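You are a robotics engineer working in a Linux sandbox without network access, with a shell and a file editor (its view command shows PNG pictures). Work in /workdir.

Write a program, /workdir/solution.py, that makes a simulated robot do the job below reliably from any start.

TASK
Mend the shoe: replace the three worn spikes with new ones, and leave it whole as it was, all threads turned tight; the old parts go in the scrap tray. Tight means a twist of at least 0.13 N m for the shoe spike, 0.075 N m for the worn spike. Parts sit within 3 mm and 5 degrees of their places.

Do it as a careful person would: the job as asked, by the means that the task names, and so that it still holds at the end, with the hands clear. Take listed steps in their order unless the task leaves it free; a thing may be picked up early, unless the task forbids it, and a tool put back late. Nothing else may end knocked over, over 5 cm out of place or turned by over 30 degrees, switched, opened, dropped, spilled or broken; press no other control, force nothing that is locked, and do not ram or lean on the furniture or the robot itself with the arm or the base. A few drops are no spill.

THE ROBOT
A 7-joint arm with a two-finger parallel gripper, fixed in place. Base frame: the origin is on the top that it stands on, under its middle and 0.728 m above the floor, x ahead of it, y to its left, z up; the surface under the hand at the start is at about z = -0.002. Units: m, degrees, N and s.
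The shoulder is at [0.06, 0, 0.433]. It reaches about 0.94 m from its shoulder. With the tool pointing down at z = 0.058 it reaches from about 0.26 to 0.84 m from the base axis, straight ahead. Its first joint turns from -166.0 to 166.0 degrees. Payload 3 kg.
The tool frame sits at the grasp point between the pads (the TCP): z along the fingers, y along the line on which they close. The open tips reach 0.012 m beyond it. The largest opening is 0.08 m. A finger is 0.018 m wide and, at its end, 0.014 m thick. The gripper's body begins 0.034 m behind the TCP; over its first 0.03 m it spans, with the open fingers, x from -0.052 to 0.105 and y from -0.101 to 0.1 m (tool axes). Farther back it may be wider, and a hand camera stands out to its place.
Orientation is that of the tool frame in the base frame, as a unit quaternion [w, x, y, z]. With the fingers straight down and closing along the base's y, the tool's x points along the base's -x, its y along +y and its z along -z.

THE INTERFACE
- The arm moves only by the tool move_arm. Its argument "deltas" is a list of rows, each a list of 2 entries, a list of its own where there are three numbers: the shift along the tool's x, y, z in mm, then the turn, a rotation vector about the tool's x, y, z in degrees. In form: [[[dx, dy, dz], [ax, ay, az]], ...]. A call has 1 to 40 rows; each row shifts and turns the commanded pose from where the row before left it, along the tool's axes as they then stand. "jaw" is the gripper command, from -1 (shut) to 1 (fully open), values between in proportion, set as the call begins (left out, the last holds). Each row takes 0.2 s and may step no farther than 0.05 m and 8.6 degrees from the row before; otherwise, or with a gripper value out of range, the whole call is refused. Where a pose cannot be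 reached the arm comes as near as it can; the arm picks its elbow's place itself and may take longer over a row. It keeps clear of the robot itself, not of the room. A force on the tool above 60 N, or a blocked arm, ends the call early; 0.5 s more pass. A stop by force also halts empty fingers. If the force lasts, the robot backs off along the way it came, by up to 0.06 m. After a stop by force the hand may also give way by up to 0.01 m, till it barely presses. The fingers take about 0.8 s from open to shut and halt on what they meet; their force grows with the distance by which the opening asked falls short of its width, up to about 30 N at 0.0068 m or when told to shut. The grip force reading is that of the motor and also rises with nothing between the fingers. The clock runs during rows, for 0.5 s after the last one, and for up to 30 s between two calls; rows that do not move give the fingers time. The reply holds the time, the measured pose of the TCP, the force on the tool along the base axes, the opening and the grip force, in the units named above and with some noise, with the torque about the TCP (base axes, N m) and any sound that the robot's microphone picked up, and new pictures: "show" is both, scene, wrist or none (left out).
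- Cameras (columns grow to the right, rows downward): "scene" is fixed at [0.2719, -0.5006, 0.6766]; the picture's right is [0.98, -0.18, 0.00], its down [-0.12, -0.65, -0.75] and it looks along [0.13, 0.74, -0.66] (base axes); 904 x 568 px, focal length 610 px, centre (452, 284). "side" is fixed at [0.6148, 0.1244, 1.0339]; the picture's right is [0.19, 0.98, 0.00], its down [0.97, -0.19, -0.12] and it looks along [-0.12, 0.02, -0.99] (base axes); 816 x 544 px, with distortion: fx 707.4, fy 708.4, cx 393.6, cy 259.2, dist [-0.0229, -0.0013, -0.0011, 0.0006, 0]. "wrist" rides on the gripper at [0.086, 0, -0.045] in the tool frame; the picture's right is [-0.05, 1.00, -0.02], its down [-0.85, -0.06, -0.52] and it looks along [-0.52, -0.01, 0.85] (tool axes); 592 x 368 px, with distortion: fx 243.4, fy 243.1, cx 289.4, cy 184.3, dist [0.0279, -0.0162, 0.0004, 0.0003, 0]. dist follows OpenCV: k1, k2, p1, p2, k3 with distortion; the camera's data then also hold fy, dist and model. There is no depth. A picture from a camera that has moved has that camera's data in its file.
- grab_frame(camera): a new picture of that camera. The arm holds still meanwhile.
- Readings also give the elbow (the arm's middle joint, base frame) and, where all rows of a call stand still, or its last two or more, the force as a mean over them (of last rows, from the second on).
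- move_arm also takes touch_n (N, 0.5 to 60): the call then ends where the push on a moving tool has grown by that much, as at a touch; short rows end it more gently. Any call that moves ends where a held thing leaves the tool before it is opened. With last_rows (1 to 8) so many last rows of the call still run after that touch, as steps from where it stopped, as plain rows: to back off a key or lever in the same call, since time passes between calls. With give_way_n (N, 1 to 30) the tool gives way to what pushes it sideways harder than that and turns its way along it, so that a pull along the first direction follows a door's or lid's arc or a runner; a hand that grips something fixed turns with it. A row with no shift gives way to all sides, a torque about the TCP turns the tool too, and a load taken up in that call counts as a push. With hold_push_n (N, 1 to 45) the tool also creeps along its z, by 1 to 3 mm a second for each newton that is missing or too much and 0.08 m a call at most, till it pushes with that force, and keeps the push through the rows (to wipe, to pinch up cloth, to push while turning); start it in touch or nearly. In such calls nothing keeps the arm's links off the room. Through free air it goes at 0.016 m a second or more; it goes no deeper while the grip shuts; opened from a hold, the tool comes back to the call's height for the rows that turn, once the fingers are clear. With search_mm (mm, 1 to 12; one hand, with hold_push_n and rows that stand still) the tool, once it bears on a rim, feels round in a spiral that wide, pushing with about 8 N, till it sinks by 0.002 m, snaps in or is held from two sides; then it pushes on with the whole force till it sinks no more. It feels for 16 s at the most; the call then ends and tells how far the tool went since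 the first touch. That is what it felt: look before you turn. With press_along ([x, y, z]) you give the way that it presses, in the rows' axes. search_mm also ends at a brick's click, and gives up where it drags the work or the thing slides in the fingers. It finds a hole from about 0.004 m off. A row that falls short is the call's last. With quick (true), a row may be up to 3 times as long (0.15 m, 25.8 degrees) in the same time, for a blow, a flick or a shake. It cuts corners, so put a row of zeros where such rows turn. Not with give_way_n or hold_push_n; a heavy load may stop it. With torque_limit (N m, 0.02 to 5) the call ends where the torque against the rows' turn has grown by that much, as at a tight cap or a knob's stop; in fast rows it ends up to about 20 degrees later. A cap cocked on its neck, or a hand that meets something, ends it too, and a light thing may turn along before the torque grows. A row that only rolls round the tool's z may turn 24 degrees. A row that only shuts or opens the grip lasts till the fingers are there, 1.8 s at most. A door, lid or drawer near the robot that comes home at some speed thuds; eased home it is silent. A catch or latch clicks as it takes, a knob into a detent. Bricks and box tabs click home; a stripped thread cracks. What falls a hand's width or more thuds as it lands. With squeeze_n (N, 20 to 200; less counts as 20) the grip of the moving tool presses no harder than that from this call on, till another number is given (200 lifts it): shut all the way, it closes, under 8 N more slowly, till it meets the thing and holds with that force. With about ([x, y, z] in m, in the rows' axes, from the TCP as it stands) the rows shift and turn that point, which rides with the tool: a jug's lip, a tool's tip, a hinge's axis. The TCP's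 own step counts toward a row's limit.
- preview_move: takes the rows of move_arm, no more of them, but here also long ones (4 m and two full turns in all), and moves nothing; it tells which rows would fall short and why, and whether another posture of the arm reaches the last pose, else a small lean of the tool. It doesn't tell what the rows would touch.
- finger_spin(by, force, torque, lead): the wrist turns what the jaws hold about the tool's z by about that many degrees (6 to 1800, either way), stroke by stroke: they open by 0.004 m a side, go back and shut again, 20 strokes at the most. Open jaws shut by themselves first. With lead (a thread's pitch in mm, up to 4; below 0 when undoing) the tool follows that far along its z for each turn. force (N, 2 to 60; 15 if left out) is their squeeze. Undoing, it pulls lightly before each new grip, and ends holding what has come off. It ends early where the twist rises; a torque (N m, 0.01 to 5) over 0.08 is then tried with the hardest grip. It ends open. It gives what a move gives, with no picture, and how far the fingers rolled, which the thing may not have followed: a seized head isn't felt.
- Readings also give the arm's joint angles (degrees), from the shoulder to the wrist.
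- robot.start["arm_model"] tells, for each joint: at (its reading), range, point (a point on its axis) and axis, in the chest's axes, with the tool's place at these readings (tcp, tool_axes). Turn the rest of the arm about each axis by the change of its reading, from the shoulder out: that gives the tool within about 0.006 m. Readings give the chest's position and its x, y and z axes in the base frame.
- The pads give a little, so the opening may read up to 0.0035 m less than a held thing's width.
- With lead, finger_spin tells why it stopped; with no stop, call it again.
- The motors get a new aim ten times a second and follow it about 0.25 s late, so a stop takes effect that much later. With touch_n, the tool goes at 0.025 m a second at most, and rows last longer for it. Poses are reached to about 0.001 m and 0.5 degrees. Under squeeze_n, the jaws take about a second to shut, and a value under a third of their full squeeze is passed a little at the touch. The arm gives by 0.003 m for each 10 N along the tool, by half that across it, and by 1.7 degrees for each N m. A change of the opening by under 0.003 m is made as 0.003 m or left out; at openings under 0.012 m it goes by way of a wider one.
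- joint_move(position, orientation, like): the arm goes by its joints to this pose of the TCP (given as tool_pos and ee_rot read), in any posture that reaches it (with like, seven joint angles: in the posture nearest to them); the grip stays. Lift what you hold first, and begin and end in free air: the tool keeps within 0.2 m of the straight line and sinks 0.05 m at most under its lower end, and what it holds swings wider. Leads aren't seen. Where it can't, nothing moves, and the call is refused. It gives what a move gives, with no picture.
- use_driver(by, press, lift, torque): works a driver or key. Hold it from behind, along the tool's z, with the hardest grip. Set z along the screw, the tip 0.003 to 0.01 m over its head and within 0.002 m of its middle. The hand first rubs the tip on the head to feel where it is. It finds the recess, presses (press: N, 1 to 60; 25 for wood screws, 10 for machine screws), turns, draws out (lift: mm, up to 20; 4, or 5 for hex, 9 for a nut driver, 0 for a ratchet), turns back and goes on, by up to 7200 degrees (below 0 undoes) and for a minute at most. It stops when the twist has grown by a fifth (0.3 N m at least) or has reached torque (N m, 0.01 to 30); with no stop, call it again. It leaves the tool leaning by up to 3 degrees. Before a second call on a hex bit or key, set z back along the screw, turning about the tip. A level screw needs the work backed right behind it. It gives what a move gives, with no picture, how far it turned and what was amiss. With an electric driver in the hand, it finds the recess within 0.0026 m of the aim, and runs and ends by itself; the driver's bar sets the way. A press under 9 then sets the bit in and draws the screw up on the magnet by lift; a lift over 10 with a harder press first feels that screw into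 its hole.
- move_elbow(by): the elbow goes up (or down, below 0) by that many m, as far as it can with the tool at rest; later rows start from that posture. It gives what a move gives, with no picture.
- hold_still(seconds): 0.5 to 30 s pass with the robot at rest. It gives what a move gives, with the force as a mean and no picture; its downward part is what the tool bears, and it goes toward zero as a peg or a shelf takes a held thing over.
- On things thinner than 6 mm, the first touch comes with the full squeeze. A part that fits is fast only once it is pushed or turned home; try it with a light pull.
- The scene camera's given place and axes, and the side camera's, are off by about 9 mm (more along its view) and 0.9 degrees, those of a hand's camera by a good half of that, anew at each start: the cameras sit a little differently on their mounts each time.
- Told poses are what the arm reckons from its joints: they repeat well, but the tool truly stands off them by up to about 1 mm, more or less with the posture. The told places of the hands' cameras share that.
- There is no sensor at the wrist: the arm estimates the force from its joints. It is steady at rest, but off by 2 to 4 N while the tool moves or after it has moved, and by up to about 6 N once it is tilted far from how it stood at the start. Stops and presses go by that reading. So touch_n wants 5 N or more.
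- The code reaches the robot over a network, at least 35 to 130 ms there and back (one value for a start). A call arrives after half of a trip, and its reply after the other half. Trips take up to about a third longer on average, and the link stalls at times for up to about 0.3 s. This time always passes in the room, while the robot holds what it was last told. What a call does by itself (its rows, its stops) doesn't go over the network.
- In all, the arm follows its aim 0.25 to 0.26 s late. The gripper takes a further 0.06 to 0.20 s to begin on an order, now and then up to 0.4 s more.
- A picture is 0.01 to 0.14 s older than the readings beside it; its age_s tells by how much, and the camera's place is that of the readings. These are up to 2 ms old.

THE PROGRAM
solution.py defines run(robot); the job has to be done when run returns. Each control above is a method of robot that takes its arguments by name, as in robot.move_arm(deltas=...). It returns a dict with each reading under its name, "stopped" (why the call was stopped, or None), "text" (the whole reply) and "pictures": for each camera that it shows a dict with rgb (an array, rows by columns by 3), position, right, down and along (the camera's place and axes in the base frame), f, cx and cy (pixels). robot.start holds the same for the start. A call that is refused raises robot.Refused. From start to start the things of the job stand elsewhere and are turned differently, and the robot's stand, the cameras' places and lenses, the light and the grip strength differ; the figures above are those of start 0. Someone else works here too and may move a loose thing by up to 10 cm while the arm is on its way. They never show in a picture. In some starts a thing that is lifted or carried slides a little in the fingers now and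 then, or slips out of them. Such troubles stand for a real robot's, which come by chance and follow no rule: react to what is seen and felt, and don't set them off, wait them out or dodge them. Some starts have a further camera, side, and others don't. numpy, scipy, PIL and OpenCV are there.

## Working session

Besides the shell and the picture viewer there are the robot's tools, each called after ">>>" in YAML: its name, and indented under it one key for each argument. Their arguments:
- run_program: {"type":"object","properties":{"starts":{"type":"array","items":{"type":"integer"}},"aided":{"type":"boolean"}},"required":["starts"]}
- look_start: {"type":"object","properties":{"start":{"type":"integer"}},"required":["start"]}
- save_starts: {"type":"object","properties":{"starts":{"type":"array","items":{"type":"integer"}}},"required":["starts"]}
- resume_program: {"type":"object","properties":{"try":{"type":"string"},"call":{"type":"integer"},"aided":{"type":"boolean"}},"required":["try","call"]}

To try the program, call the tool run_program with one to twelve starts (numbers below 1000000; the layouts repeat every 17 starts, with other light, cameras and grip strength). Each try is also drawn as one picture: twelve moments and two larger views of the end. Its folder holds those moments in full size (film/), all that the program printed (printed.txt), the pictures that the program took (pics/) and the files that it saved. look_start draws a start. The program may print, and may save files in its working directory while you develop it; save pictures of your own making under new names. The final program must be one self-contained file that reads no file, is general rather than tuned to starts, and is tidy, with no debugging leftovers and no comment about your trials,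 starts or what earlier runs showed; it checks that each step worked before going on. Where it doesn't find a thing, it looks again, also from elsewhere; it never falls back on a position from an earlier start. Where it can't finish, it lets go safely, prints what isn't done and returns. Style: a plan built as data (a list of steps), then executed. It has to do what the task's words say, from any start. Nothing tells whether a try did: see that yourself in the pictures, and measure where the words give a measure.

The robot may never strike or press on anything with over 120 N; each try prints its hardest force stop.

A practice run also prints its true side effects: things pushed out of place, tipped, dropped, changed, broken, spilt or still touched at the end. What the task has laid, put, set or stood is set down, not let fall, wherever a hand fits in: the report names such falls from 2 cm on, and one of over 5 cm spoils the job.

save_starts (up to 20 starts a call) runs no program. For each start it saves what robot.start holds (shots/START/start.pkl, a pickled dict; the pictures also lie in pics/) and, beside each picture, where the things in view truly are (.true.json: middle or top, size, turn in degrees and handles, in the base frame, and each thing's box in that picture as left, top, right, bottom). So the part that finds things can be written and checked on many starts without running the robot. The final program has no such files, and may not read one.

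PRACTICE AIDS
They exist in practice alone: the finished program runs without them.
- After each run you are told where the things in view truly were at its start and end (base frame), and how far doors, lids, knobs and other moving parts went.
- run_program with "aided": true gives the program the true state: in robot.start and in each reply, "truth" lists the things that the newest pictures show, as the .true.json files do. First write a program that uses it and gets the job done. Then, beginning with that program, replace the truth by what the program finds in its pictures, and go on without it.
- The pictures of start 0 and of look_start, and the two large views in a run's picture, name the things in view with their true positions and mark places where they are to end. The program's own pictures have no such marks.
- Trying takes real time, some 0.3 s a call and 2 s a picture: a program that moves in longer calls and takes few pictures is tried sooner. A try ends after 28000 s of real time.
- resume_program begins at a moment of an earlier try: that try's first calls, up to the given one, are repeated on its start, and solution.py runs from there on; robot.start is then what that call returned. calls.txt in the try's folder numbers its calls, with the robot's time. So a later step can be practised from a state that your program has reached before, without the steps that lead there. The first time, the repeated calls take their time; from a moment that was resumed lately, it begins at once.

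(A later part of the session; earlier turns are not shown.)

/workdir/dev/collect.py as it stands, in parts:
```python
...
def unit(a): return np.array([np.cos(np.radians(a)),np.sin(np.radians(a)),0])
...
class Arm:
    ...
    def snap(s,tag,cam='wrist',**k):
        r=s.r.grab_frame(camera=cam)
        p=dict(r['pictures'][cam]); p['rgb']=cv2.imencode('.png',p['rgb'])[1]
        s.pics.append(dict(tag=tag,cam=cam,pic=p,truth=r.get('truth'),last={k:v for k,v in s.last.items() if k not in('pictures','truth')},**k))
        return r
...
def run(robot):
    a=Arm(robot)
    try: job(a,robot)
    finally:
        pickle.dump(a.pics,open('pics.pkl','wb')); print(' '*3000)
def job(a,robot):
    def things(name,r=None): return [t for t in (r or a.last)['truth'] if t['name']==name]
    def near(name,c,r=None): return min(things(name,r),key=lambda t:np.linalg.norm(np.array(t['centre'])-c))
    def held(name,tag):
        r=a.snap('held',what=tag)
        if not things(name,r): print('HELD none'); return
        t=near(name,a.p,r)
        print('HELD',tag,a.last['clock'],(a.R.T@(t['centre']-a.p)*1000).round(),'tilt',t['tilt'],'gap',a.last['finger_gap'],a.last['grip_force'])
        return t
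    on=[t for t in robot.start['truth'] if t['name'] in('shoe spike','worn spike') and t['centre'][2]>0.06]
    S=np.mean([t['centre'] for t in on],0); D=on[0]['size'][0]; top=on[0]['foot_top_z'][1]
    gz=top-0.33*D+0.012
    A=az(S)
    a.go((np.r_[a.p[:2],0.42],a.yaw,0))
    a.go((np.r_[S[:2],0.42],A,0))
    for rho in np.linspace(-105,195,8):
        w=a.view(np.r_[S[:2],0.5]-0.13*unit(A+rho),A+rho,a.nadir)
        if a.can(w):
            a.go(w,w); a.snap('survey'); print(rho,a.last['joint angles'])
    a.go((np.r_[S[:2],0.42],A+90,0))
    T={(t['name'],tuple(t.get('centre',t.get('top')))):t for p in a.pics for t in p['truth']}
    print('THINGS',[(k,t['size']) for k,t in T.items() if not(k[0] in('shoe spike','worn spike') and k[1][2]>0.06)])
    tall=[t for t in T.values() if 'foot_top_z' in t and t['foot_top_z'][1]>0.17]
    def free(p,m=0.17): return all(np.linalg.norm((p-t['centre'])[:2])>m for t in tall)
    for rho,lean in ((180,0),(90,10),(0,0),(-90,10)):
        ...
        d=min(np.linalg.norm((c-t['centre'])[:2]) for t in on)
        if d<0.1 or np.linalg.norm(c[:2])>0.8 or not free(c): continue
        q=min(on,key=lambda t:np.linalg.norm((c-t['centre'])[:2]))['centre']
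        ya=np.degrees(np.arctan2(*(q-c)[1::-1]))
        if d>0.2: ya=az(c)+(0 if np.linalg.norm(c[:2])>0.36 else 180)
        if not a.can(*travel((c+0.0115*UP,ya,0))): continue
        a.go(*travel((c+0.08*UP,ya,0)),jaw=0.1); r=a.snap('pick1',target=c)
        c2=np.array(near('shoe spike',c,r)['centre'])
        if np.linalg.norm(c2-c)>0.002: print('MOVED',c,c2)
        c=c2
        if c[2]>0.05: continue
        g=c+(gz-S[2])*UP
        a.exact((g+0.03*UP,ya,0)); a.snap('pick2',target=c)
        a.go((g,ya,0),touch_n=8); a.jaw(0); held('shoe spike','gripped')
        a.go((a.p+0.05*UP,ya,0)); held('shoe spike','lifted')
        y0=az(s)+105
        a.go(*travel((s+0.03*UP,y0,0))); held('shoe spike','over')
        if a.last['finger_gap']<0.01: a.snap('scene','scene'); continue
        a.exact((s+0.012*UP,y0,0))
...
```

View /workdir/view/m.png

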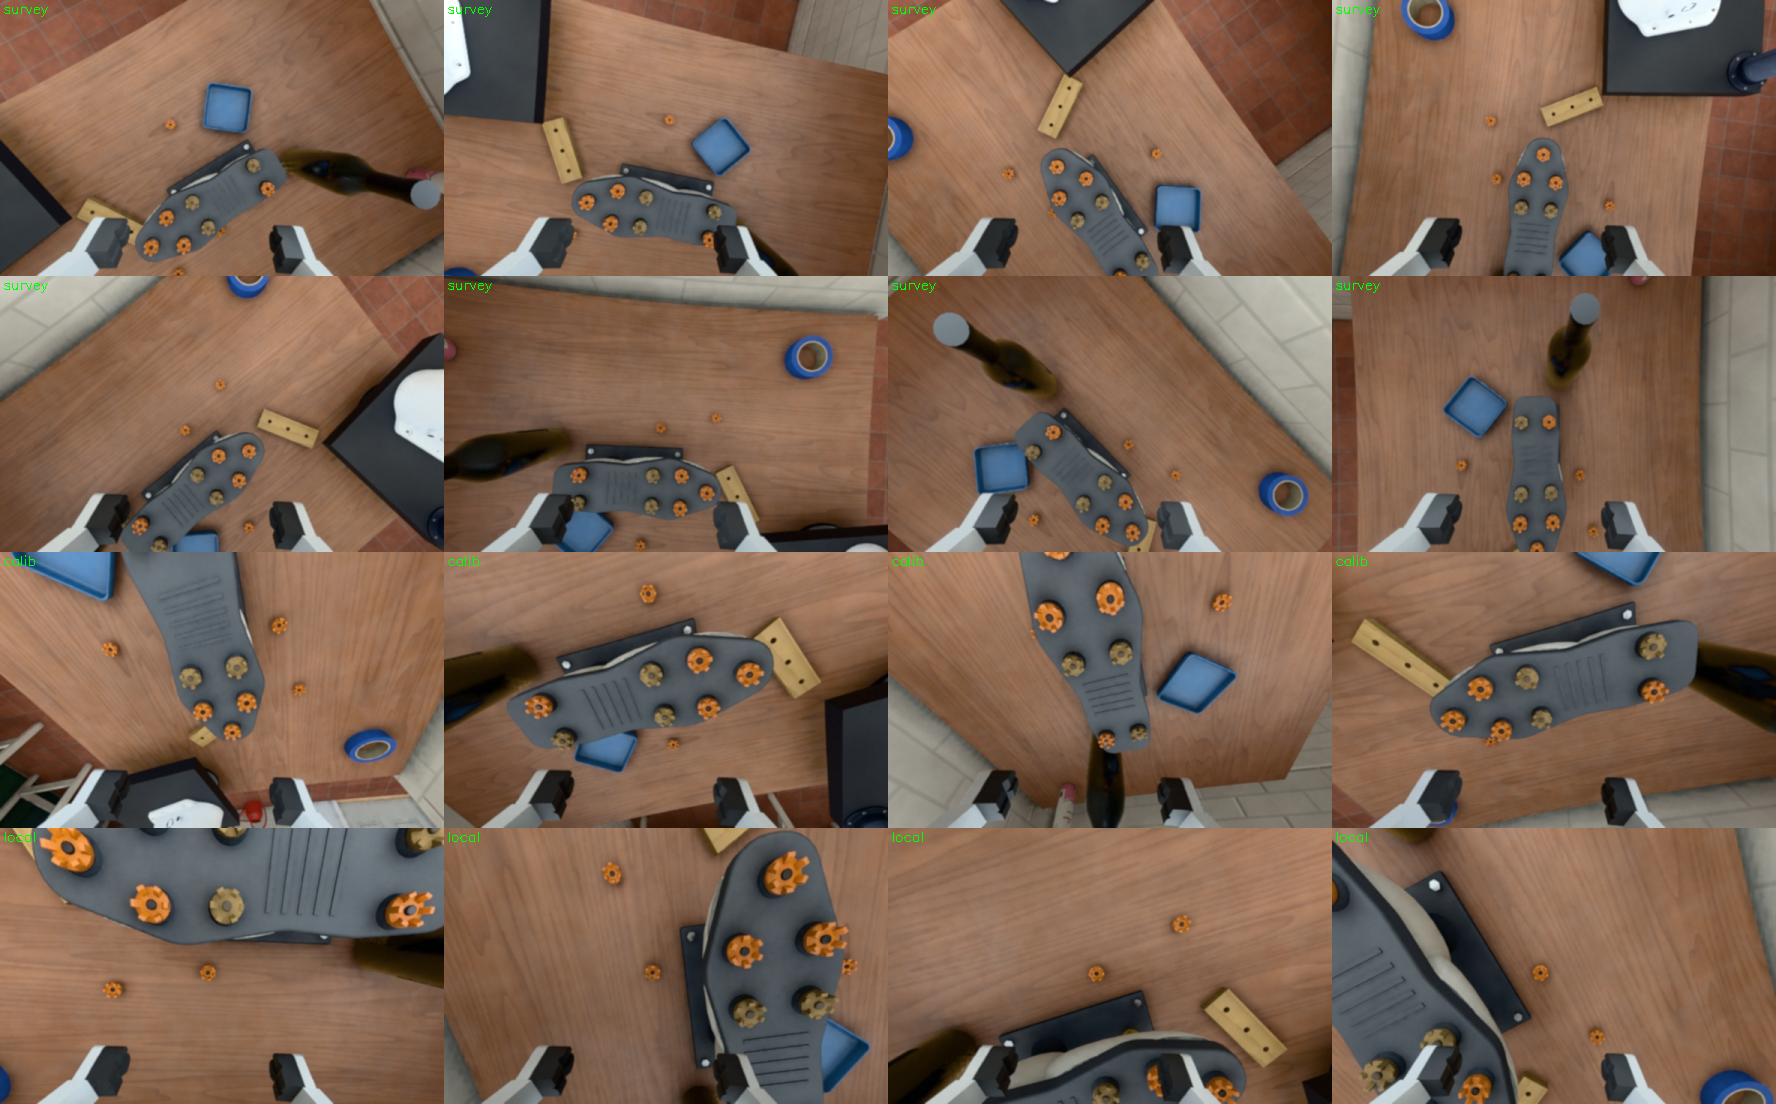

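```bash
cd /workdir; python3 - <<'E'
s=open('dev/collect.py').read()
s=s.replace("return min(things(name,r),key=lambda t:np.linalg.norm(np.array(t['centre'])-c))","return min(things(name,r),key=lambda t:np.linalg.norm(np.array(t['centre'])-c),default=dict(centre=c,yaw=None,tilt=None))")
s=s.replace("""        if not things(name,r): print('HELD none'); return
        t=near(name,a.p,r)
""","""        for cam in ('scene','side',None):
            t=near(name,a.p,r)
            if cam is None or (t['tilt'] is not None and np.linalg.norm(t['centre']-a.p)<0.03): break
            r=robot.grab_frame(camera=cam)
""")
s=s.replace("np.linspace(-105,195,8)","np.linspace(-105,185,8)").replace("-0.13*unit(A+rho),A+rho,a.nadir)","-0.15*unit(A+rho),A+rho,a.nadir-12)")
s=s.replace("        if np.linalg.norm(c2-c)>0.002: print('MOVED',c,c2)\n","        if np.linalg.norm(c2-c)>0.002:\n            c2=np.array(near('shoe spike',c,a.snap('scene','scene'))['centre']); print('MOVED',c,c2)\n")
s=s.replace("print(' '*3000)","print(' '*1600)")
open('dev/collect.py','w').write(s); open('solution.py','w').write(s)
E
```

```text
(no output)
```

>>> run_program:
  starts: [3,4,6,7,8,9,10,11,13,14,15,16]
  aided: true

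```text
start 3: the program ran to its end; ended at 467 s after 197 calls; force stops 0; side effects: none; picture: runs/008_start3/film.png
truly, at the start (base frame, m): shoe spike middle [0.559, 0.289, 0.138], turned 6.0 degrees; shoe spike middle [0.443, 0.083, 0.003], turned -72.0 degrees; shoe spike middle [0.511, 0.312, 0.138], turned 6.0 degrees; shoe spike middle [0.705, 0.421, 0.003], turned -147.0 degrees; shoe spike middle [0.461, 0.305, 0.138], turned 6.0 degrees; shoe spike middle [0.511, 0.491, 0.003], turned 95.0 degrees; shoe spike middle [0.338, 0.289, 0.138], turned 6.0 degrees; worn spike middle [0.517, 0.257, 0.138], turned 6.0 degrees; worn spike middle [0.467, 0.253, 0.138], turned 6.0 degrees; worn spike middle [0.343, 0.242, 0.138], turned 6.0 degrees; spike scrap top [0.172, 0.314, 0.0], turned -30.0 degrees
truly, at the end (base frame, m): shoe spike middle [0.559, 0.289, 0.138], turned 6.0 degrees; shoe spike middle [0.517, 0.257, 0.138], turned -53.0 degrees; shoe spike middle [0.511, 0.312, 0.138], turned 6.0 degrees; shoe spike middle [0.705, 0.421, 0.003], turned -147.0 degrees; shoe spike middle [0.461, 0.305, 0.138], turned 6.0 degrees; shoe spike middle [0.343, 0.242, 0.138], turned -59.0 degrees; shoe spike middle [0.338, 0.289, 0.138], turned 6.0 degrees; worn spike middle [0.145, 0.317, 0.007], turned -23.0 degrees; worn spike middle [0.169, 0.313, 0.007], turned -26.0 degrees; worn spike middle [0.2, 0.31, 0.007], turned -22.0 degrees; spike scrap top [0.172, 0.314, 0.0], turned -30.0 degrees; scrap tray middle [0.172, 0.314, 0.007], turned -30.0 degrees
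': 120, 'lead': 3, 'force': 30, 'torque': 0.22} [0.3444, 0.2421, 0.1505] 0.0343 ['stops so far: 1', 'fingers rolled: 120.0']
   spike [0.343, 0.242, 0.14] 99.0 0
   437.6 move_arm {} [0.3424, 0.2425, 0.1506] 0.0343 ['stops so far: 1']
   445.7 finger_spin {'by': 120, 'lead': 3, 'force': 30, 'torque': 0.22} [0.3448, 0.2424, 0.1503] 0.0343 ['stops so far: 1', 'fingers rolled: 120.0']
   spike [0.343, 0.242, 0.139] -20.0 0
   449.5 move_arm {} [0.3427, 0.2419, 0.1484] 0.0343 ['stops so far: 1']
   463.8 finger_spin {'by': 120, 'lead': 3, 'force': 30, 'torque': 0.22} [0.3438, 0.2419, 0.1479] 0.0343 ['stops so far: 1', 'fingers rolled: 49.0', 'stopped: the twist at the wrist rose to the torque asked for']
   spike [0.343, 0.242, 0.138] -59.0 0
   464.9 move_arm {} [0.3432, 0.242, 0.188] 0.0343 ['stops so far: 1']
   466.6 move_arm {'jaw': 1} [0.3423, 0.2425, 0.3602] 0.08 ['stops so far: 1']

start 4: the program ran to its end; ended at 297 s after 137 calls; force stops 0; side effects: spike worn7 was dropped, not set down; spike worn4 was dropped, not set down; picture: runs/008_start4/film.png
truly, at the start (base frame, m): shoe spike middle [0.349, 0.378, 0.143], turned -84.0 degrees; shoe spike middle [0.455, 0.479, 0.0], turned 105.0 degrees; shoe spike middle [0.374, 0.43, 0.143], turned -84.0 degrees; shoe spike middle [0.312, 0.477, 0.143], turned -84.0 degrees; shoe spike middle [0.366, 0.482, 0.143], turned -84.0 degrees; shoe spike middle [0.212, 0.183, 0.0], turned -100.0 degrees; shoe spike middle [0.4, 0.186, 0.0], turned 1.0 degrees; worn spike middle [0.315, 0.424, 0.143], turned -84.0 degrees; worn spike middle [0.301, 0.608, 0.143], turned -84.0 degrees; worn spike middle [0.352, 0.613, 0.143], turned -84.0 degrees; spike scrap top [0.238, 0.791, -0.004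], turned -122.0 degrees; spike block middle [0.34, 0.299, 0.0], turned -53.0 degrees
truly, at the end (base frame, m): shoe spike middle [0.349, 0.378, 0.143], turned -84.0 degrees; shoe spike middle [0.455, 0.479, 0.0], turned 105.0 degrees; shoe spike middle [0.374, 0.43, 0.143], turned -84.0 degrees; shoe spike middle [0.312, 0.477, 0.143], turned -84.0 degrees; shoe spike middle [0.366, 0.482, 0.143], turned -84.0 degrees; shoe spike middle [0.212, 0.183, 0.0], turned -100.0 degrees; shoe spike middle [0.4, 0.186, 0.0], turned 1.0 degrees; worn spike middle [0.256, 0.742, 0.008], turned 166.0 degrees; worn spike middle [0.218, 0.765, 0.005], turned -61.0 degrees; worn spike middle [0.245, 0.788, 0.004], turned -139.0 degrees; spike scrap top [0.238, 0.792, -0.004], turned -122.0 degrees; scrap tray middle [0.238, 0.792, 0.004], turned -122.0 degrees; ball sleeve middle [0.453, 0.693, 0.064], turned 39.0 degrees
by 0.003 m and 0.0 degrees)']
   294.4 move_arm {'jaw': -0.19999999999999996} [0.245, 0.787, 0.1815] 0.0321 ['heard: thud']
   295.1 move_arm {} [0.2441, 0.7873, 0.1784] 0.0321 ['out of reach, approached as far as the arm can: row 1 (row 1: the arm is stretched; short by 0.025 m and 2.0 degrees)']
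   preview [2.400e-01 5.029e+01 1.000e-02 1.800e+02 0.000e+00] 1 m and 0.0 degrees; no clear posture reaches the last pose from here; it does with the tool turned by [-15.0, -1.0, 0.0] degrees about the base axes)
   preview [3.900e-01 2.868e+01 1.000e-02 7.619e+01 0.000e+00] would fall short: row 5, 6 (row 5: the arm is stretched; short by 0.031 m and 0.0 degrees; another posture of the arm reaches the last pose)
   296.6 move_arm {'jaw': 1} [0.2436, 0.7856, 0.2689] 0.0799 ['out of reach, approached as far as the arm can: row 4 (row 4: the arm is stretched; short by 0.03 m and 0.0 degrees)']

start 6: the program ran to its end; ended at 470 s after 202 calls; force stops 0; side effects: none; picture: runs/008_start6/film.png
truly, at the start (base frame, m): shoe spike middle [0.199, 0.34, 0.141], turned -131.0 degrees; shoe spike middle [0.209, 0.396, 0.141], turned -131.0 degrees; shoe spike middle [0.073, 0.351, 0.0], turned -63.0 degrees; shoe spike middle [0.244, 0.433, 0.141], turned -131.0 degrees; shoe spike middle [0.034, 0.323, 0.0], turned -144.0 degrees; shoe spike middle [0.179, 0.266, 0.0], turned -146.0 degrees; shoe spike middle [0.369, 0.497, 0.141], turned -131.0 degrees; worn spike middle [0.331, 0.529, 0.141], turned -131.0 degrees; worn spike middle [0.253, 0.357, 0.141], turned -131.0 degrees; worn spike middle [0.285, 0.398, 0.141], turned -131.0 degrees; spike scrap top [0.414, 0.636, -0.004], turned -140.0 degrees
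truly, at the end (base frame, m): shoe spike middle [0.199, 0.34, 0.141], turned -131.0 degrees; shoe spike middle [0.209, 0.396, 0.141], turned -131.0 degrees; shoe spike middle [0.331, 0.529, 0.141], turned 82.0 degrees; shoe spike middle [0.244, 0.433, 0.141], turned -131.0 degrees; shoe spike middle [0.253, 0.357, 0.141], turned -10.0 degrees; shoe spike middle [0.179, 0.266, 0.0], turned -146.0 degrees; shoe spike middle [0.369, 0.497, 0.141], turned -131.0 degrees; worn spike middle [0.43, 0.66, 0.004], turned 60.0 degrees; worn spike middle [0.414, 0.635, 0.004], turned 60.0 degrees; worn spike middle [0.399, 0.613, 0.004], turned 58.0 degrees; spike scrap top [0.414, 0.636, -0.004], turned -140.0 degrees; spike block middle [0.13, 0.182, 0.0], turned 19.0 degrees
 by as much as was asked; the commanded pose now lies on the row's line, as far along as the tool got"]
HELD touch 419.3 [ 0.  0. 11.] tilt 0 gap 0.022 44.9
   426.9 finger_spin {'by': 120, 'lead': 3, 'force': 30, 'torque': 0.22} [0.2527, 0.3572, 0.1555] 0.0353 ['fingers rolled: 120.0']
   spike [0.253, 0.357, 0.144] -108.0 0
   439.0 finger_spin {'by': 120, 'lead': 3, 'force': 30, 'torque': 0.22} [0.2527, 0.3576, 0.1523] 0.0353 ['fingers rolled: 120.0']
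   spike [0.253, 0.357, 0.142] 131.0 0
   450.9 finger_spin {'by': 120, 'lead': 3, 'force': 30, 'torque': 0.22} [0.2525, 0.3577, 0.1515] 0.0353 ['fingers rolled: 120.0']
   spike [0.253, 0.357, 0.141] 11.0 0
   467.4 finger_spin {'by': 120, 'lead': 3, 'force': 30, 'torque': 0.22} [0.2525, 0.3574, 0.151] 0.0357 ['fingers rolled: 22.0', 'stopped: the twist at the wrist rose to the torque asked for']
   spike [0.253, 0.357, 0.141] -10.0 0

start 7: the program ran to its end; ended at 568 s after 232 calls; force stops 0; side effects: none; picture: runs/008_start7/film.png
truly, at the start (base frame, m): shoe spike middle [0.246, 0.323, 0.143], turned -95.0 degrees; shoe spike middle [0.472, 0.207, 0.005], turned 99.0 degrees; shoe spike middle [0.278, 0.367, 0.143], turned -95.0 degrees; shoe spike middle [0.116, 0.418, 0.005], turned -137.0 degrees; shoe spike middle [0.507, 0.406, 0.005], turned -71.0 degrees; shoe spike middle [0.24, 0.548, 0.143], turned -95.0 degrees; shoe spike middle [0.289, 0.544, 0.143], turned -95.0 degrees; worn spike middle [0.281, 0.418, 0.143], turned -95.0 degrees; worn spike middle [0.228, 0.423, 0.143], turned -95.0 degrees; worn spike middle [0.222, 0.372, 0.143], turned -95.0 degrees; spike scrap top [0.262, 0.722, 0.002], turned -61.0 degrees
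truly, at the end (base frame, m): shoe spike middle [0.246, 0.323, 0.143], turned -95.0 degrees; shoe spike middle [0.281, 0.418, 0.143], turned -174.0 degrees; shoe spike middle [0.278, 0.367, 0.143], turned -95.0 degrees; shoe spike middle [0.228, 0.423, 0.143], turned -24.0 degrees; shoe spike middle [0.222, 0.372, 0.143], turned -109.0 degrees; shoe spike middle [0.24, 0.548, 0.143], turned -95.0 degrees; shoe spike middle [0.289, 0.544, 0.143], turned -95.0 degrees; worn spike middle [0.263, 0.753, 0.009], turned 132.0 degrees; worn spike middle [0.262, 0.727, 0.009], turned 122.0 degrees; worn spike middle [0.263, 0.697, 0.009], turned 123.0 degrees; spike scrap top [0.263, 0.725, 0.002], turned -61.0 degrees; spike block middle [0.234, 0.12, 0.005], turned -19.0 degrees
ger_spin {'by': 120, 'lead': 3, 'force': 30, 'torque': 0.22} [0.222, 0.3727, 0.1627] 0.0343 ['fingers rolled: 120.0']
   spike [0.222, 0.372, 0.148] -55.0 0
   522.5 finger_spin {'by': 120, 'lead': 3, 'force': 30, 'torque': 0.22} [0.2219, 0.3714, 0.1574] 0.0345 ['fingers rolled: 120.0']
   spike [0.222, 0.372, 0.146] -175.0 0
   534.5 finger_spin {'by': 120, 'lead': 3, 'force': 30, 'torque': 0.22} [0.2214, 0.3709, 0.155] 0.0345 ['fingers rolled: 120.0']
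   spike [0.222, 0.372, 0.145] 66.0 0
   546.4 finger_spin {'by': 120, 'lead': 3, 'force': 30, 'torque': 0.22} [0.2217, 0.3713, 0.1543] 0.0345 ['fingers rolled: 120.0']
   spike [0.222, 0.372, 0.144] -54.0 0
   564.7 finger_spin {'by': 120, 'lead': 3, 'force': 30, 'torque': 0.22} [0.2217, 0.3714, 0.155] 0.0347 ['fingers rolled: 42.0', 'stopped: the twist at the wrist rose to the torque asked for']
   spike [0.222, 0.372, 0.143] -109.0 0

start 8: the program ran to its end; ended at 352 s after 165 calls; force stops 0; side effects: none; picture: runs/008_start8/film.png
truly, at the start (base frame, m): shoe spike middle [0.362, 0.359, 0.133], turned -90.0 degrees; shoe spike middle [0.335, 0.404, 0.133], turned -90.0 degrees; shoe spike middle [0.389, 0.403, 0.133], turned -90.0 degrees; shoe spike middle [0.337, 0.452, 0.133], turned -90.0 degrees; shoe spike middle [0.281, 0.503, 0.003], turned -108.0 degrees; shoe spike middle [0.251, 0.168, 0.003], turned 69.0 degrees; shoe spike middle [0.441, 0.14, 0.003], turned 180.0 degrees; worn spike middle [0.387, 0.451, 0.133], turned -90.0 degrees; worn spike middle [0.34, 0.571, 0.133], turned -90.0 degrees; worn spike middle [0.386, 0.57, 0.133], turned -90.0 degrees; spike scrap top [0.281, 0.74, -0.001], turned -83.0 degrees; spike block middle [0.377, 0.248, 0.002], turned 56.0 degrees; masking tape middle [0.711, 0.037, 0.009], turned -43.0 degrees
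truly, at the end (base frame, m): shoe spike middle [0.362, 0.359, 0.133], turned -90.0 degrees; shoe spike middle [0.335, 0.404, 0.133], turned -90.0 degrees; shoe spike middle [0.389, 0.403, 0.133], turned -90.0 degrees; shoe spike middle [0.337, 0.452, 0.133], turned -90.0 degrees; shoe spike middle [0.281, 0.503, 0.003], turned -108.0 degrees; shoe spike middle [0.251, 0.168, 0.003], turned 69.0 degrees; shoe spike middle [0.386, 0.57, 0.133], turned -119.0 degrees; worn spike middle [0.289, 0.714, 0.006], turned -148.0 degrees; worn spike middle [0.282, 0.741, 0.006], turned -151.0 degrees; worn spike middle [0.272, 0.762, 0.006], turned -152.0 degrees; spike scrap top [0.281, 0.741, -0.001], turned -83.0 degrees; scrap tray middle [0.281, 0.741, 0.006], turned -83.0 degrees
by as much as was asked; the commanded pose now lies on the row's line, as far along as the tool got"]
HELD touch 295.4 [-1. -1. 12.] tilt 18 gap 0.0208 64.1
   303.1 finger_spin {'by': 120, 'lead': 3, 'force': 30, 'torque': 0.22} [0.3858, 0.5697, 0.1498] 0.0346 ['fingers rolled: 120.0']
   spike [0.386, 0.57, 0.136] -147.0 0
   315.6 finger_spin {'by': 120, 'lead': 3, 'force': 30, 'torque': 0.22} [0.3857, 0.5705, 0.1451] 0.0322 ['fingers rolled: 120.0']
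   spike [0.386, 0.57, 0.135] 92.0 0
   327.7 finger_spin {'by': 120, 'lead': 3, 'force': 30, 'torque': 0.22} [0.3858, 0.5702, 0.1443] 0.0322 ['fingers rolled: 120.0']
   spike [0.386, 0.57, 0.134] -29.0 0
   348.8 finger_spin {'by': 120, 'lead': 3, 'force': 30, 'torque': 0.22} [0.3855, 0.5699, 0.1434] 0.0325 ['fingers rolled: 108.0', 'stopped: the twist at the wrist rose to the torque asked for']
   spike [0.386, 0.57, 0.133] -119.0 0

start 9: the program ran to its end; ended at 254 s after 155 calls; force stops 0; side effects: spike worn1 was dropped, not set down; spike worn7 was dropped, not set down; picture: runs/008_start9/film.png
truly, at the start (base frame, m): shoe spike middle [0.228, 0.308, 0.14], turned -131.0 degrees; shoe spike middle [0.237, 0.362, 0.14], turned -131.0 degrees; shoe spike middle [0.281, 0.325, 0.14], turned -131.0 degrees; shoe spike middle [0.272, 0.4, 0.14], turned -131.0 degrees; shoe spike middle [0.295, 0.221, 0.001], turned -165.0 degrees; shoe spike middle [0.081, 0.409, 0.001], turned 96.0 degrees; shoe spike middle [0.404, 0.36, 0.001], turned -178.0 degrees; worn spike middle [0.313, 0.365, 0.14], turned -131.0 degrees; worn spike middle [0.356, 0.495, 0.14], turned -131.0 degrees; worn spike middle [0.394, 0.463, 0.14], turned -131.0 degrees; spike scrap top [0.539, 0.604, -0.003], turned -144.0 degrees
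truly, at the end (base frame, m): shoe spike middle [0.228, 0.308, 0.14], turned -131.0 degrees; shoe spike middle [0.237, 0.362, 0.14], turned -131.0 degrees; shoe spike middle [0.281, 0.325, 0.14], turned -131.0 degrees; shoe spike middle [0.272, 0.4, 0.14], turned -131.0 degrees; shoe spike middle [0.295, 0.221, 0.001], turned -165.0 degrees; shoe spike middle [0.081, 0.409, 0.001], turned 96.0 degrees; shoe spike middle [0.404, 0.36, 0.001], turned -178.0 degrees; worn spike middle [0.65, 0.408, 0.001], turned 119.0 degrees; worn spike middle [0.356, 0.495, 0.14], turned -131.0 degrees; worn spike middle [0.455, 0.46, 0.001], turned 10.0 degrees; spike scrap top [0.539, 0.604, -0.003], turned -144.0 degrees; scrap tray middle [0.539, 0.604, 0.005], turned -144.0 degrees
9999999998} [0.443, 0.4693, 0.1658] 0.0314 ['heard: thud']
   252.7 move_arm {} [0.443, 0.4692, 0.1658] 0.0314 ['out of reach, approached as far as the arm can: row 1 (row 1: joint 1, 2 at its end (1 is at the shoulder); short by 0.024 m and 7.0 degrees)']
   preview [3.200e-01 4.324e+01 1.000e-02 5.443e+01 0.000e+00] t: row 2, 13 (row 2: joint 1, 2 at its end (1 is at the shoulder); short by 0.018 m and 0.0 degrees; another posture of the arm reaches the last pose)
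   preview [ 4.1000e-01  8.7060e+01  1.0000e-02 -1.0383e+02  0.0000e+00] , 27, 28, 34 (row 2: joint 1, 2 at its end (1 is at the shoulder); short by 0.018 m and 0.0 degrees; another posture of the arm reaches the last pose)
   254.2 move_arm {'jaw': 1} [0.4428, 0.4682, 0.1893] 0.08 ['out of reach, approached as far as the arm can: row 1 (row 1: joint 1, 2 at its end (1 is at the shoulder); short by 0.01 m and 0.0 degrees)']

start 10: the program ran to its end; ended at 447 s after 202 calls; force stops 1, the hardest at 92 N; side effects: none; picture: runs/008_start10/film.png
truly, at the start (base frame, m): shoe spike middle [0.349, 0.219, 0.136], turned -95.0 degrees; shoe spike middle [0.325, 0.267, 0.136], turned -95.0 degrees; shoe spike middle [0.54, 0.427, 0.001], turned -55.0 degrees; shoe spike middle [0.332, 0.316, 0.136], turned -95.0 degrees; shoe spike middle [0.487, 0.028, 0.001], turned -57.0 degrees; shoe spike middle [0.272, 0.215, 0.001], turned 168.0 degrees; shoe spike middle [0.392, 0.435, 0.136], turned -95.0 degrees; worn spike middle [0.344, 0.439, 0.136], turned -95.0 degrees; worn spike middle [0.383, 0.312, 0.136], turned -95.0 degrees; worn spike middle [0.381, 0.262, 0.136], turned -95.0 degrees; spike scrap top [0.419, 0.6, -0.002], turned -75.0 degrees
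truly, at the end (base frame, m): shoe spike middle [0.349, 0.219, 0.136], turned -95.0 degrees; shoe spike middle [0.325, 0.267, 0.136], turned -95.0 degrees; shoe spike middle [0.344, 0.439, 0.136], turned -77.0 degrees; shoe spike middle [0.332, 0.316, 0.136], turned -95.0 degrees; shoe spike middle [0.383, 0.312, 0.136], turned 81.0 degrees; shoe spike middle [0.272, 0.215, 0.001], turned 168.0 degrees; shoe spike middle [0.392, 0.435, 0.136], turned -95.0 degrees; worn spike middle [0.413, 0.572, 0.005], turned -55.0 degrees; worn spike middle [0.419, 0.601, 0.005], turned -46.0 degrees; worn spike middle [0.425, 0.629, 0.005], turned -41.0 degrees; spike scrap top [0.419, 0.6, -0.002], turned -75.0 degrees
pike [0.383, 0.312, 0.138] -152.0 0
   419.6 move_arm {} [0.3834, 0.3119, 0.1493] 0.0347 ['stops so far: 1, the hardest at 92 N']
   427.7 finger_spin {'by': 120, 'lead': 3, 'force': 30, 'torque': 0.22} [0.3835, 0.3116, 0.1481] 0.0347 ['stops so far: 1, the hardest at 92 N', 'fingers rolled: 120.0']
   spike [0.383, 0.312, 0.136] 88.0 0
   431.5 move_arm {} [0.3839, 0.3114, 0.1481] 0.0347 ['stops so far: 1, the hardest at 92 N']
   444.1 finger_spin {'by': 120, 'lead': 3, 'force': 30, 'torque': 0.22} [0.3833, 0.3116, 0.1477] 0.0343 ['stops so far: 1, the hardest at 92 N', 'fingers rolled: 12.0', 'stopped: the twist at the wrist rose to the torque asked for']
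   spike [0.383, 0.312, 0.136] 81.0 0
   445.1 move_arm {} [0.3831, 0.3117, 0.1881] 0.0343 ['stops so far: 1, the hardest at 92 N']
   447.0 move_arm {'jaw': 1} [0.3827, 0.3112, 0.3599] 0.08 ['stops so far: 1, the hardest at 92 N']

start 11: the program ran to its end; ended at 357 s after 174 calls; force stops 0; side effects: none; picture: runs/008_start11/film.png
truly, at the start (base frame, m): shoe spike middle [0.467, 0.404, 0.152], turned 2.0 degrees; shoe spike middle [0.417, 0.37, 0.152], turned 2.0 degrees; shoe spike middle [0.729, 0.318, -0.001], turned 7.0 degrees; shoe spike middle [0.361, 0.37, 0.152], turned 2.0 degrees; shoe spike middle [0.672, 0.42, -0.001], turned -58.0 degrees; shoe spike middle [0.684, 0.514, -0.001], turned -59.0 degrees; shoe spike middle [0.219, 0.421, 0.152], turned 2.0 degrees; worn spike middle [0.358, 0.429, 0.152], turned 2.0 degrees; worn spike middle [0.414, 0.433, 0.152], turned 2.0 degrees; worn spike middle [0.221, 0.367, 0.152], turned 2.0 degrees; spike scrap top [0.036, 0.465, -0.004], turned 14.0 degrees; scrap tray middle [0.036, 0.465, 0.004], turned 14.0 degrees
truly, at the end (base frame, m): shoe spike middle [0.467, 0.404, 0.152], turned 2.0 degrees; shoe spike middle [0.417, 0.37, 0.152], turned 2.0 degrees; shoe spike middle [0.358, 0.429, 0.152], turned -175.0 degrees; shoe spike middle [0.361, 0.37, 0.152], turned 2.0 degrees; shoe spike middle [0.414, 0.433, 0.152], turned 104.0 degrees; shoe spike middle [0.684, 0.514, -0.001], turned -59.0 degrees; shoe spike middle [0.219, 0.421, 0.152], turned 2.0 degrees; worn spike middle [0.008, 0.47, 0.004], turned -170.0 degrees; worn spike middle [0.037, 0.466, 0.004], turned -165.0 degrees; worn spike middle [0.009, 0.473, 0.02], turned 1.0 degrees;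 spike scrap top [0.036, 0.467, -0.004], turned 14.0 degrees; spike block middle [0.582, 0.368, -0.001], turned 124.0 degrees
0.9, 0.1, 0.4], [-0.7, 0.2, 0.1], [-0.2, -0.1, -0.0]]
   316.1 move_arm {'touch_n': 6} [0.4144, 0.4333, 0.1664] 0.0243 ["stopped in row 10: the force on the tool changed by as much as was asked; the commanded pose now lies on the row's line, as far along as the tool got"]
HELD touch 316.1 [-0.  0. 11.] tilt 0 gap 0.0243 48.0
   323.6 finger_spin {'by': 120, 'lead': 3, 'force': 30, 'torque': 0.22} [0.414, 0.4329, 0.1661] 0.0384 ['fingers rolled: 120.0']
   spike [0.414, 0.433, 0.154] -57.0 0
   335.6 finger_spin {'by': 120, 'lead': 3, 'force': 30, 'torque': 0.22} [0.4145, 0.4335, 0.1645] 0.0384 ['fingers rolled: 120.0']
   spike [0.414, 0.433, 0.153] -177.0 0
   354.4 finger_spin {'by': 120, 'lead': 3, 'force': 30, 'torque': 0.22} [0.4145, 0.4336, 0.1639] 0.038 ['fingers rolled: 88.0', 'stopped: the twist at the wrist rose to the torque asked for']
   spike [0.414, 0.433, 0.152] 104.0 0

start 13: the program ran to its end; ended at 395 s after 171 calls; force stops 0; side effects: none; picture: runs/008_start13/film.png
truly, at the start (base frame, m): shoe spike middle [0.548, 0.431, 0.146], turned 6.0 degrees; shoe spike middle [0.654, 0.554, 0.004], turned 105.0 degrees; shoe spike middle [0.437, 0.543, 0.004], turned 154.0 degrees; shoe spike middle [0.452, 0.393, 0.146], turned 6.0 degrees; shoe spike middle [0.446, 0.447, 0.146], turned 6.0 degrees; shoe spike middle [0.323, 0.381, 0.146], turned 6.0 degrees; shoe spike middle [0.479, 0.598, 0.004], turned 64.0 degrees; worn spike middle [0.504, 0.397, 0.146], turned 6.0 degrees; worn spike middle [0.498, 0.455, 0.146], turned 6.0 degrees; worn spike middle [0.318, 0.431, 0.146], turned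 6.0 degrees; spike scrap top [0.132, 0.414, 0.001], turned 22.0 degrees; spike block middle [0.66, 0.376, 0.022], turned 147.0 degrees
truly, at the end (base frame, m): shoe spike middle [0.548, 0.431, 0.146], turned 6.0 degrees; shoe spike middle [0.654, 0.554, 0.004], turned 105.0 degrees; shoe spike middle [0.437, 0.543, 0.004], turned 154.0 degrees; shoe spike middle [0.452, 0.393, 0.146], turned 6.0 degrees; shoe spike middle [0.446, 0.447, 0.146], turned 6.0 degrees; shoe spike middle [0.323, 0.381, 0.146], turned 6.0 degrees; shoe spike middle [0.318, 0.431, 0.146], turned -94.0 degrees; worn spike middle [0.103, 0.418, 0.009], turned -15.0 degrees; worn spike middle [0.131, 0.418, 0.009], turned -23.0 degrees; worn spike middle [0.159, 0.418, 0.009], turned -44.0 degrees; spike scrap top [0.132, 0.417, 0.001], turned 23.0 degrees; scrap tray middle [0.132, 0.417, 0.009], turned 23.0 degrees
 by as much as was asked; the commanded pose now lies on the row's line, as far along as the tool got"]
HELD touch 342.8 [ 1. -1. 10.] tilt 0 gap 0.0222 50.1
   350.3 finger_spin {'by': 120, 'lead': 3, 'force': 30, 'torque': 0.22} [0.3177, 0.4313, 0.1595] 0.0355 ['fingers rolled: 120.0']
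   spike [0.318, 0.431, 0.148] -168.0 0
   362.1 finger_spin {'by': 120, 'lead': 3, 'force': 30, 'torque': 0.22} [0.3166, 0.4296, 0.159] 0.0355 ['fingers rolled: 120.0']
   spike [0.318, 0.431, 0.147] 72.0 0
   374.2 finger_spin {'by': 120, 'lead': 3, 'force': 30, 'torque': 0.22} [0.317, 0.4301, 0.1569] 0.0355 ['fingers rolled: 120.0']
   spike [0.318, 0.431, 0.146] -49.0 0
   392.2 finger_spin {'by': 120, 'lead': 3, 'force': 30, 'torque': 0.22} [0.3172, 0.4304, 0.1562] 0.0351 ['fingers rolled: 42.0', 'stopped: the twist at the wrist rose to the torque asked for']
   spike [0.318, 0.431, 0.146] -94.0 0

start 14: the program ran to its end; ended at 342 s after 165 calls; force stops 0; side effects: none; picture: runs/008_start14/film.png
truly, at the start (base frame, m): shoe spike middle [0.243, 0.699, 0.004], turned -81.0 degrees; shoe spike middle [0.24, 0.388, 0.132], turned -134.0 degrees; shoe spike middle [0.278, 0.35, 0.132], turned -134.0 degrees; shoe spike middle [0.274, 0.42, 0.132], turned -134.0 degrees; shoe spike middle [0.171, 0.309, 0.004], turned -179.0 degrees; shoe spike middle [0.289, 0.272, 0.004], turned 39.0 degrees; shoe spike middle [0.391, 0.472, 0.132], turned -134.0 degrees; worn spike middle [0.228, 0.338, 0.132], turned -134.0 degrees; worn spike middle [0.358, 0.503, 0.132], turned -134.0 degrees; worn spike middle [0.31, 0.386, 0.132], turned -134.0 degrees; spike scrap top [0.5, 0.627, 0.001], turned -134.0 degrees
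truly, at the end (base frame, m): shoe spike middle [0.228, 0.338, 0.132], turned 56.0 degrees; shoe spike middle [0.24, 0.388, 0.132], turned -134.0 degrees; shoe spike middle [0.278, 0.35, 0.132], turned -134.0 degrees; shoe spike middle [0.274, 0.42, 0.132], turned -134.0 degrees; shoe spike middle [0.171, 0.309, 0.004], turned -179.0 degrees; shoe spike middle [0.289, 0.272, 0.004], turned 39.0 degrees; shoe spike middle [0.391, 0.472, 0.132], turned -134.0 degrees; worn spike middle [0.523, 0.645, 0.008], turned -90.0 degrees; worn spike middle [0.501, 0.627, 0.007], turned -70.0 degrees; worn spike middle [0.482, 0.607, 0.007], turned -67.0 degrees; spike scrap top [0.501, 0.628, 0.001], turned -134.0 degrees; spike block middle [0.114, 0.22, 0.003], turned -80.0 degrees
0.5, 0.2, -0.0], [-1.5, 0.3, -0.0], [0.2, 0.0, -0.1]]
   300.6 move_arm {'touch_n': 6} [0.2287, 0.3381, 0.1479] 0.0199 ["stopped in row 10: the force on the tool changed by as much as was asked; the commanded pose now lies on the row's line, as far along as the tool got"]
HELD touch 300.6 [-1.  0. 13.] tilt 0 gap 0.0199 49.3
   308.1 finger_spin {'by': 120, 'lead': 3, 'force': 30, 'torque': 0.22} [0.2282, 0.338, 0.1468] 0.0321 ['fingers rolled: 120.0']
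   spike [0.228, 0.338, 0.134] -109.0 0
   320.4 finger_spin {'by': 120, 'lead': 3, 'force': 30, 'torque': 0.22} [0.2286, 0.3383, 0.1442] 0.0321 ['fingers rolled: 120.0']
   spike [0.228, 0.338, 0.133] 130.0 0
   338.8 finger_spin {'by': 120, 'lead': 3, 'force': 30, 'torque': 0.22} [0.2285, 0.3381, 0.1431] 0.0325 ['fingers rolled: 63.0', 'stopped: the twist at the wrist rose to the torque asked for']
   spike [0.228, 0.338, 0.132] 56.0 0

start 15: the program ran to its end; ended at 336 s after 150 calls; force stops 0; side effects: none; picture: runs/008_start15/film.png
truly, at the start (base frame, m): shoe spike middle [0.466, 0.228, 0.13], turned -5.0 degrees; shoe spike middle [0.614, 0.29, 0.004], turned 137.0 degrees; shoe spike middle [0.397, 0.103, 0.004], turned -128.0 degrees; shoe spike middle [0.376, 0.212, 0.13], turned -5.0 degrees; shoe spike middle [0.646, 0.147, 0.004], turned -140.0 degrees; shoe spike middle [0.261, 0.225, 0.13], turned -5.0 degrees; shoe spike middle [0.265, 0.269, 0.13], turned -5.0 degrees; worn spike middle [0.38, 0.26, 0.13], turned -5.0 degrees; worn spike middle [0.421, 0.206, 0.13], turned -5.0 degrees; worn spike middle [0.426, 0.258, 0.13], turned -5.0 degrees; spike scrap top [0.279, 0.106, 0.001], turned -104.0 degrees; scrap tray middle [0.279, 0.106, 0.008], turned -104.0 degrees; spike block middle [0.613, 0.337, 0.02], turned 157.0 degrees; lid middle [-0.044, 0.564, 0.166], turned 44.0 degrees
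truly, at the end (base frame, m): shoe spike middle [0.466, 0.228, 0.13], turned -5.0 degrees; shoe spike middle [0.614, 0.29, 0.004], turned 137.0 degrees; shoe spike middle [0.397, 0.103, 0.004], turned -128.0 degrees; shoe spike middle [0.376, 0.212, 0.13], turned -5.0 degrees; shoe spike middle [0.646, 0.147, 0.004], turned -140.0 degrees; shoe spike middle [0.261, 0.225, 0.13], turned -5.0 degrees; shoe spike middle [0.265, 0.269, 0.13], turned -5.0 degrees; worn spike middle [0.264, 0.084, 0.008], turned 28.0 degrees; worn spike middle [0.28, 0.105, 0.008], turned 37.0 degrees; worn spike middle [0.297, 0.127, 0.008], turned 38.0 degrees; spike scrap top [0.28, 0.105, 0.001], turned -104.0 degrees; scrap tray middle [0.28, 0.105, 0.008], turned -104.0 degrees; spike block middle [0.613, 0.337, 0.02], turned 157.0 degrees
ies on the row's line, as far along as the tool got"]
   preview [6.300e-01 2.763e+01 2.000e-02 1.751e+02 0.000e+00] uld fall short: row 4 (row 4: the arm would meet the robot's body; short by 0.017 m and 0.0 degrees; another posture of the arm reaches the last pose)
   preview [3.500e-01 1.700e+01 2.000e-02 5.989e+01 0.000e+00] uld fall short: row 4 (row 4: the arm would meet the robot's body; short by 0.017 m and 0.0 degrees; another posture of the arm reaches the last pose)
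   preview [6.0000e-01 1.4080e+01 2.0000e-02 1.4169e+02 0.0000e+00] uld fall short: row 4 (row 4: the arm would meet the robot's body; short by 0.017 m and 0.0 degrees; another posture of the arm reaches the last pose)
   335.9 move_arm {'jaw': 1} [0.2957, 0.1294, 0.2028] 0.0801 ["out of reach, approached as far as the arm can: row 4 (row 4: the arm would meet the robot's body; short by 0.017 m and 0.0 degrees)"]

start 16: the program ran to its end; ended at 342 s after 160 calls; force stops 0; side effects: none; picture: runs/008_start16/film.png
truly, at the start (base frame, m): shoe spike middle [0.351, -0.155, 0.005], turned -120.0 degrees; shoe spike middle [0.42, 0.104, 0.145], turned -140.0 degrees; shoe spike middle [0.457, 0.06, 0.145], turned -140.0 degrees; shoe spike middle [0.388, -0.045, 0.005], turned 162.0 degrees; shoe spike middle [0.495, 0.095, 0.145], turned -140.0 degrees; shoe spike middle [0.265, -0.081, 0.005], turned 125.0 degrees; shoe spike middle [0.592, 0.179, 0.145], turned -140.0 degrees; worn spike middle [0.402, 0.051, 0.145], turned -140.0 degrees; worn spike middle [0.461, 0.136, 0.145], turned -140.0 degrees; worn spike middle [0.56, 0.217, 0.145], turned -140.0 degrees; spike scrap top [0.755, 0.319, 0.001], turned -97.0 degrees
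truly, at the end (base frame, m): shoe spike middle [0.402, 0.051, 0.145], turned 58.0 degrees; shoe spike middle [0.42, 0.104, 0.145], turned -140.0 degrees; shoe spike middle [0.457, 0.06, 0.145], turned -140.0 degrees; shoe spike middle [0.388, -0.045, 0.005], turned 162.0 degrees; shoe spike middle [0.495, 0.095, 0.145], turned -140.0 degrees; shoe spike middle [0.265, -0.081, 0.005], turned 125.0 degrees; shoe spike middle [0.592, 0.179, 0.145], turned -140.0 degrees; worn spike middle [0.783, 0.343, 0.009], turned -40.0 degrees; worn spike middle [0.756, 0.32, 0.009], turned -46.0 degrees; worn spike middle [0.734, 0.305, 0.009], turned -51.0 degrees; spike scrap top [0.755, 0.319, 0.001], turned -97.0 degrees; spike block middle [0.24, -0.006, 0.004], turned -23.0 degrees
 lies on the row's line, as far along as the tool got"]
HELD touch 299.1 [-0. -0. 12.] tilt 0 gap 0.0221 66.9
   306.7 finger_spin {'by': 120, 'lead': 3, 'force': 30, 'torque': 0.22} [0.4015, 0.051, 0.1583] 0.0354 ['fingers rolled: 120.0']
   spike [0.402, 0.051, 0.147] -99.0 0
   319.1 finger_spin {'by': 120, 'lead': 3, 'force': 30, 'torque': 0.22} [0.4017, 0.0509, 0.1575] 0.0354 ['fingers rolled: 120.0']
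   spike [0.402, 0.051, 0.146] 141.0 0
   338.6 finger_spin {'by': 120, 'lead': 3, 'force': 30, 'torque': 0.22} [0.4014, 0.0511, 0.1566] 0.035 ['fingers rolled: 92.0', 'stopped: the twist at the wrist rose to the torque asked for']
   spike [0.402, 0.051, 0.145] 58.0 0
   preview [ 2.200e-01 -2.156e+01  2.000e-02  6.550e+01  0.000e+00] short: row 7, 8 (row 7: joint 4 at its end (1 is at the shoulder); short by 0.027 m and 4.0 degrees; another posture of the arm reaches the last pose)
```

```bash
cd /workdir; for s in 10 3; do grep -m2 -B2 "stops so far" runs/008_start$s/printed.txt | cut -c1-330; done; for s in 3 4 6 7 8 9 10 11 13 14 15 16; do echo -n "S$s: "; grep -h "HELD\|MOVED" runs/008_start$s/printed.txt | python3 -c "
import sys,re
for l in sys.stdin:
    if l.startswith('MOVED'): print(l.strip(),end='; '); continue
    m=re.match(r'HELD (\w+) (\S+) \[(.*)\] tilt (\S+) gap (\S+)',l); v=list(map(float,m[3].split()))
    if abs(v[0])>1 or abs(v[1])>1 or abs(v[2]-11.5)>1.6 or m[4]=='None' or int(m[4])>2: print(m[1],m[2],v,m[4],m[5],end='; ')
print()"; done; grep -m3 -B2 "out of reach" runs/008_start9/printed.txt | cut -c1-250;  head -8 runs/008_start9/printed.txt;  grep -m1 -B2 "out of reach" runs/008_start4/printed.txt | cut -c1-250; grep -m1 -B2 "out of reach" runs/008_start15/printed.txt | cut -c1-250; grep -oh "stopped: [^']*" runs/008*/printed.txt | sort | uniq -c; grep -oh "heard: [^']*" runs/008*/printed.txt | sort | uniq -c
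```

```text
HELD lifted 135.0 [-0. -0. 10.] tilt 0 gap 0.0211 56.9
TRAY [ 0.419  0.6   -0.002]
   139.5 move_arm {} [0.4124, 0.5725, 0.0778] 0.0211 ['stops so far: 1, the hardest at 92 N', 'stopped in row 18: the force on the tool passed its limit at 92 N (the readings are from after the stop); the commanded pose is now the measured one']
HELD tray 139.5 [ 0.  0. 10.] tilt 1 gap 0.0211 56.2
   140.7 move_arm {'touch_n': 8} [0.4131, 0.5717, 0.0773] 0.0211 ['stops so far: 1, the hardest at 92 N', "stopped in row 1: the force on the tool changed by as much as was asked; the commanded pose now lies on the row's line, as far along as the tool got"]
HELD tray 239.7 [ 0. -1. 10.] tilt 0 gap 0.021 59.1
   240.6 move_arm {'touch_n': 8} [0.1721, 0.314, 0.0567] 0.021 ["out of reach, approached as far as the arm can: row 1 (row 1: the arm would meet the robot's body; short by 0.027 m and 0.0 degrees)"]
   247.1 move_arm {'touch_n': 6} [0.1733, 0.3156, 0.028] 0.021 ['stops so far: 1', "stopped in row 18: the arm was blocked (arm near the robot's body); the commanded pose is now the measured one"]
   248.1 move_arm {'jaw': -0.22499999999999998} [0.1733, 0.3156, 0.0279] 0.031 ['stops so far: 1']
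S3: 
S4: 
S6: over 339.2 [2.0, 1.0, 11.0] 1 0.0224; 
S7: lifted 233.0 [2.0, -1.0, 11.0] 0 0.0219; tray 237.7 [2.0, -0.0, 12.0] 1 0.0219; touch 503.1 [-0.0, -1.0, 14.0] 0 0.0212; 
S8: gripped 283.2 [-0.0, -1.0, 12.0] 17 0.0208; lifted 284.4 [-0.0, -0.0, 12.0] 17 0.0208; over 290.7 [0.0, -1.0, 12.0] 18 0.0208; touch 295.4 [-1.0, -1.0, 12.0] 18 0.0208; 
S9: off 172.1 [-30.0, 19.0, 37.0] 0 0.0; lifted 173.3 [-31.0, 18.0, 76.0] 0 0.0; tray 174.7 [-32.0, 19.0, 79.0] 0 0.0; 
S10: gripped 383.1 [0.0, 0.0, 0.0] None 0.0211; lifted 384.5 [0.0, 0.0, 0.0] None 0.0211; 
S11: lifted 244.9 [-2.0, 0.0, 9.0] 0 0.0239; touch 255.7 [-2.0, 0.0, 10.0] 0 0.0236; 
S13: lifted 225.1 [2.0, -0.0, 11.0] 0 0.0218; gripped 331.8 [2.0, 1.0, 11.0] 0 0.0222; 
S14: 
S15: 
S16: tray 201.5 [2.0, -1.0, 12.0] 1 0.0218; 
HELD lifted 132.4 [ 0.  0. 12.] tilt 0 gap 0.0214 51.1
TRAY [ 0.539  0.604 -0.003]
   134.6 move_arm {} [0.4034, 0.4684, 0.2189] 0.0214 ['out of reach, approached as far as the arm can: row 6 (row 6: joint 1 at its end (1 is at the shoulder); short by 0.025 m and 4.0 degrees)']
HELD tray 134.6 [ 1.  0. 11.] tilt 0 gap 0.0214 51.2
   135.5 move_arm {'touch_n': 8} [0.4043, 0.4686, 0.2181] 0.0214 ['out of reach, approached as far as the arm can: row 1 (row 1: joint 1 at its end (1 is at the shoulder); short by 0.031 m and 4.0 degrees)']
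   136.9 move_arm {'touch_n': 6} [0.4083, 0.469, 0.2139] 0.0214 ['out of reach, approached as far as the arm can: row 4 (row 4: joint 1 at its end (1 is at the shoulder); short by 0.004 m and 0.0 degrees)']
-105.0 [26.8, -14.8, 33.1, 136.2, 40.3, 55.8, 83.2]
-63.57142857142857 [29.9, -15.8, 28.3, 134.6, 30.5, 74.7, 49.1]
-22.14285714285714 [32.2, -15.8, 25.5, 133.2, 14.6, 85.6, 14.5]
19.285714285714292 [34.3, -16.0, 23.4, 133.9, -3.2, 84.7, -21.3]
60.71428571428572 [36.4, -16.7, 20.1, 137.1, -18.0, 70.8, -56.2]
102.14285714285717 [39.1, -15.1, 15.2, 139.3, -26.2, 50.4, -90.7]
143.57142857142858 [45.2, -11.4, 9.0, 139.7, -22.1, 32.0, -130.8]
185.0 [60.4, -9.4, -1.7, 139.9, 4.9, 24.7, -188.7]
TRAY [ 0.238  0.791 -0.004]
HELD tray 142.8 [-0.  1. 11.] tilt 1 gap 0.0221 63.7
   143.8 move_arm {'touch_n': 8} [0.2454, 0.7627, 0.0472] 0.0221 ['out of reach, approached as far as the arm can: row 1 (row 1: the arm is stretched; short by 0.022 m and 0.0 degrees)']
HELD lifted 145.0 [ 0. -1. 12.] tilt 0 gap 0.0197 37.8
TRAY [0.279 0.106 0.001]
   147.8 move_arm {} [0.3056, 0.1263, 0.2194] 0.0197 ["out of reach, approached as far as the arm can: row 10 (row 10: the arm would meet the robot's body; short by 0.01 m and 4.0 degrees)"]
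     35 stopped: it has come off its thread and is still held
      6 stopped: the jaws are shut, and hold nothing
     15 stopped: the twist at the wrist rose to the torque asked for
      4 heard: thud
```

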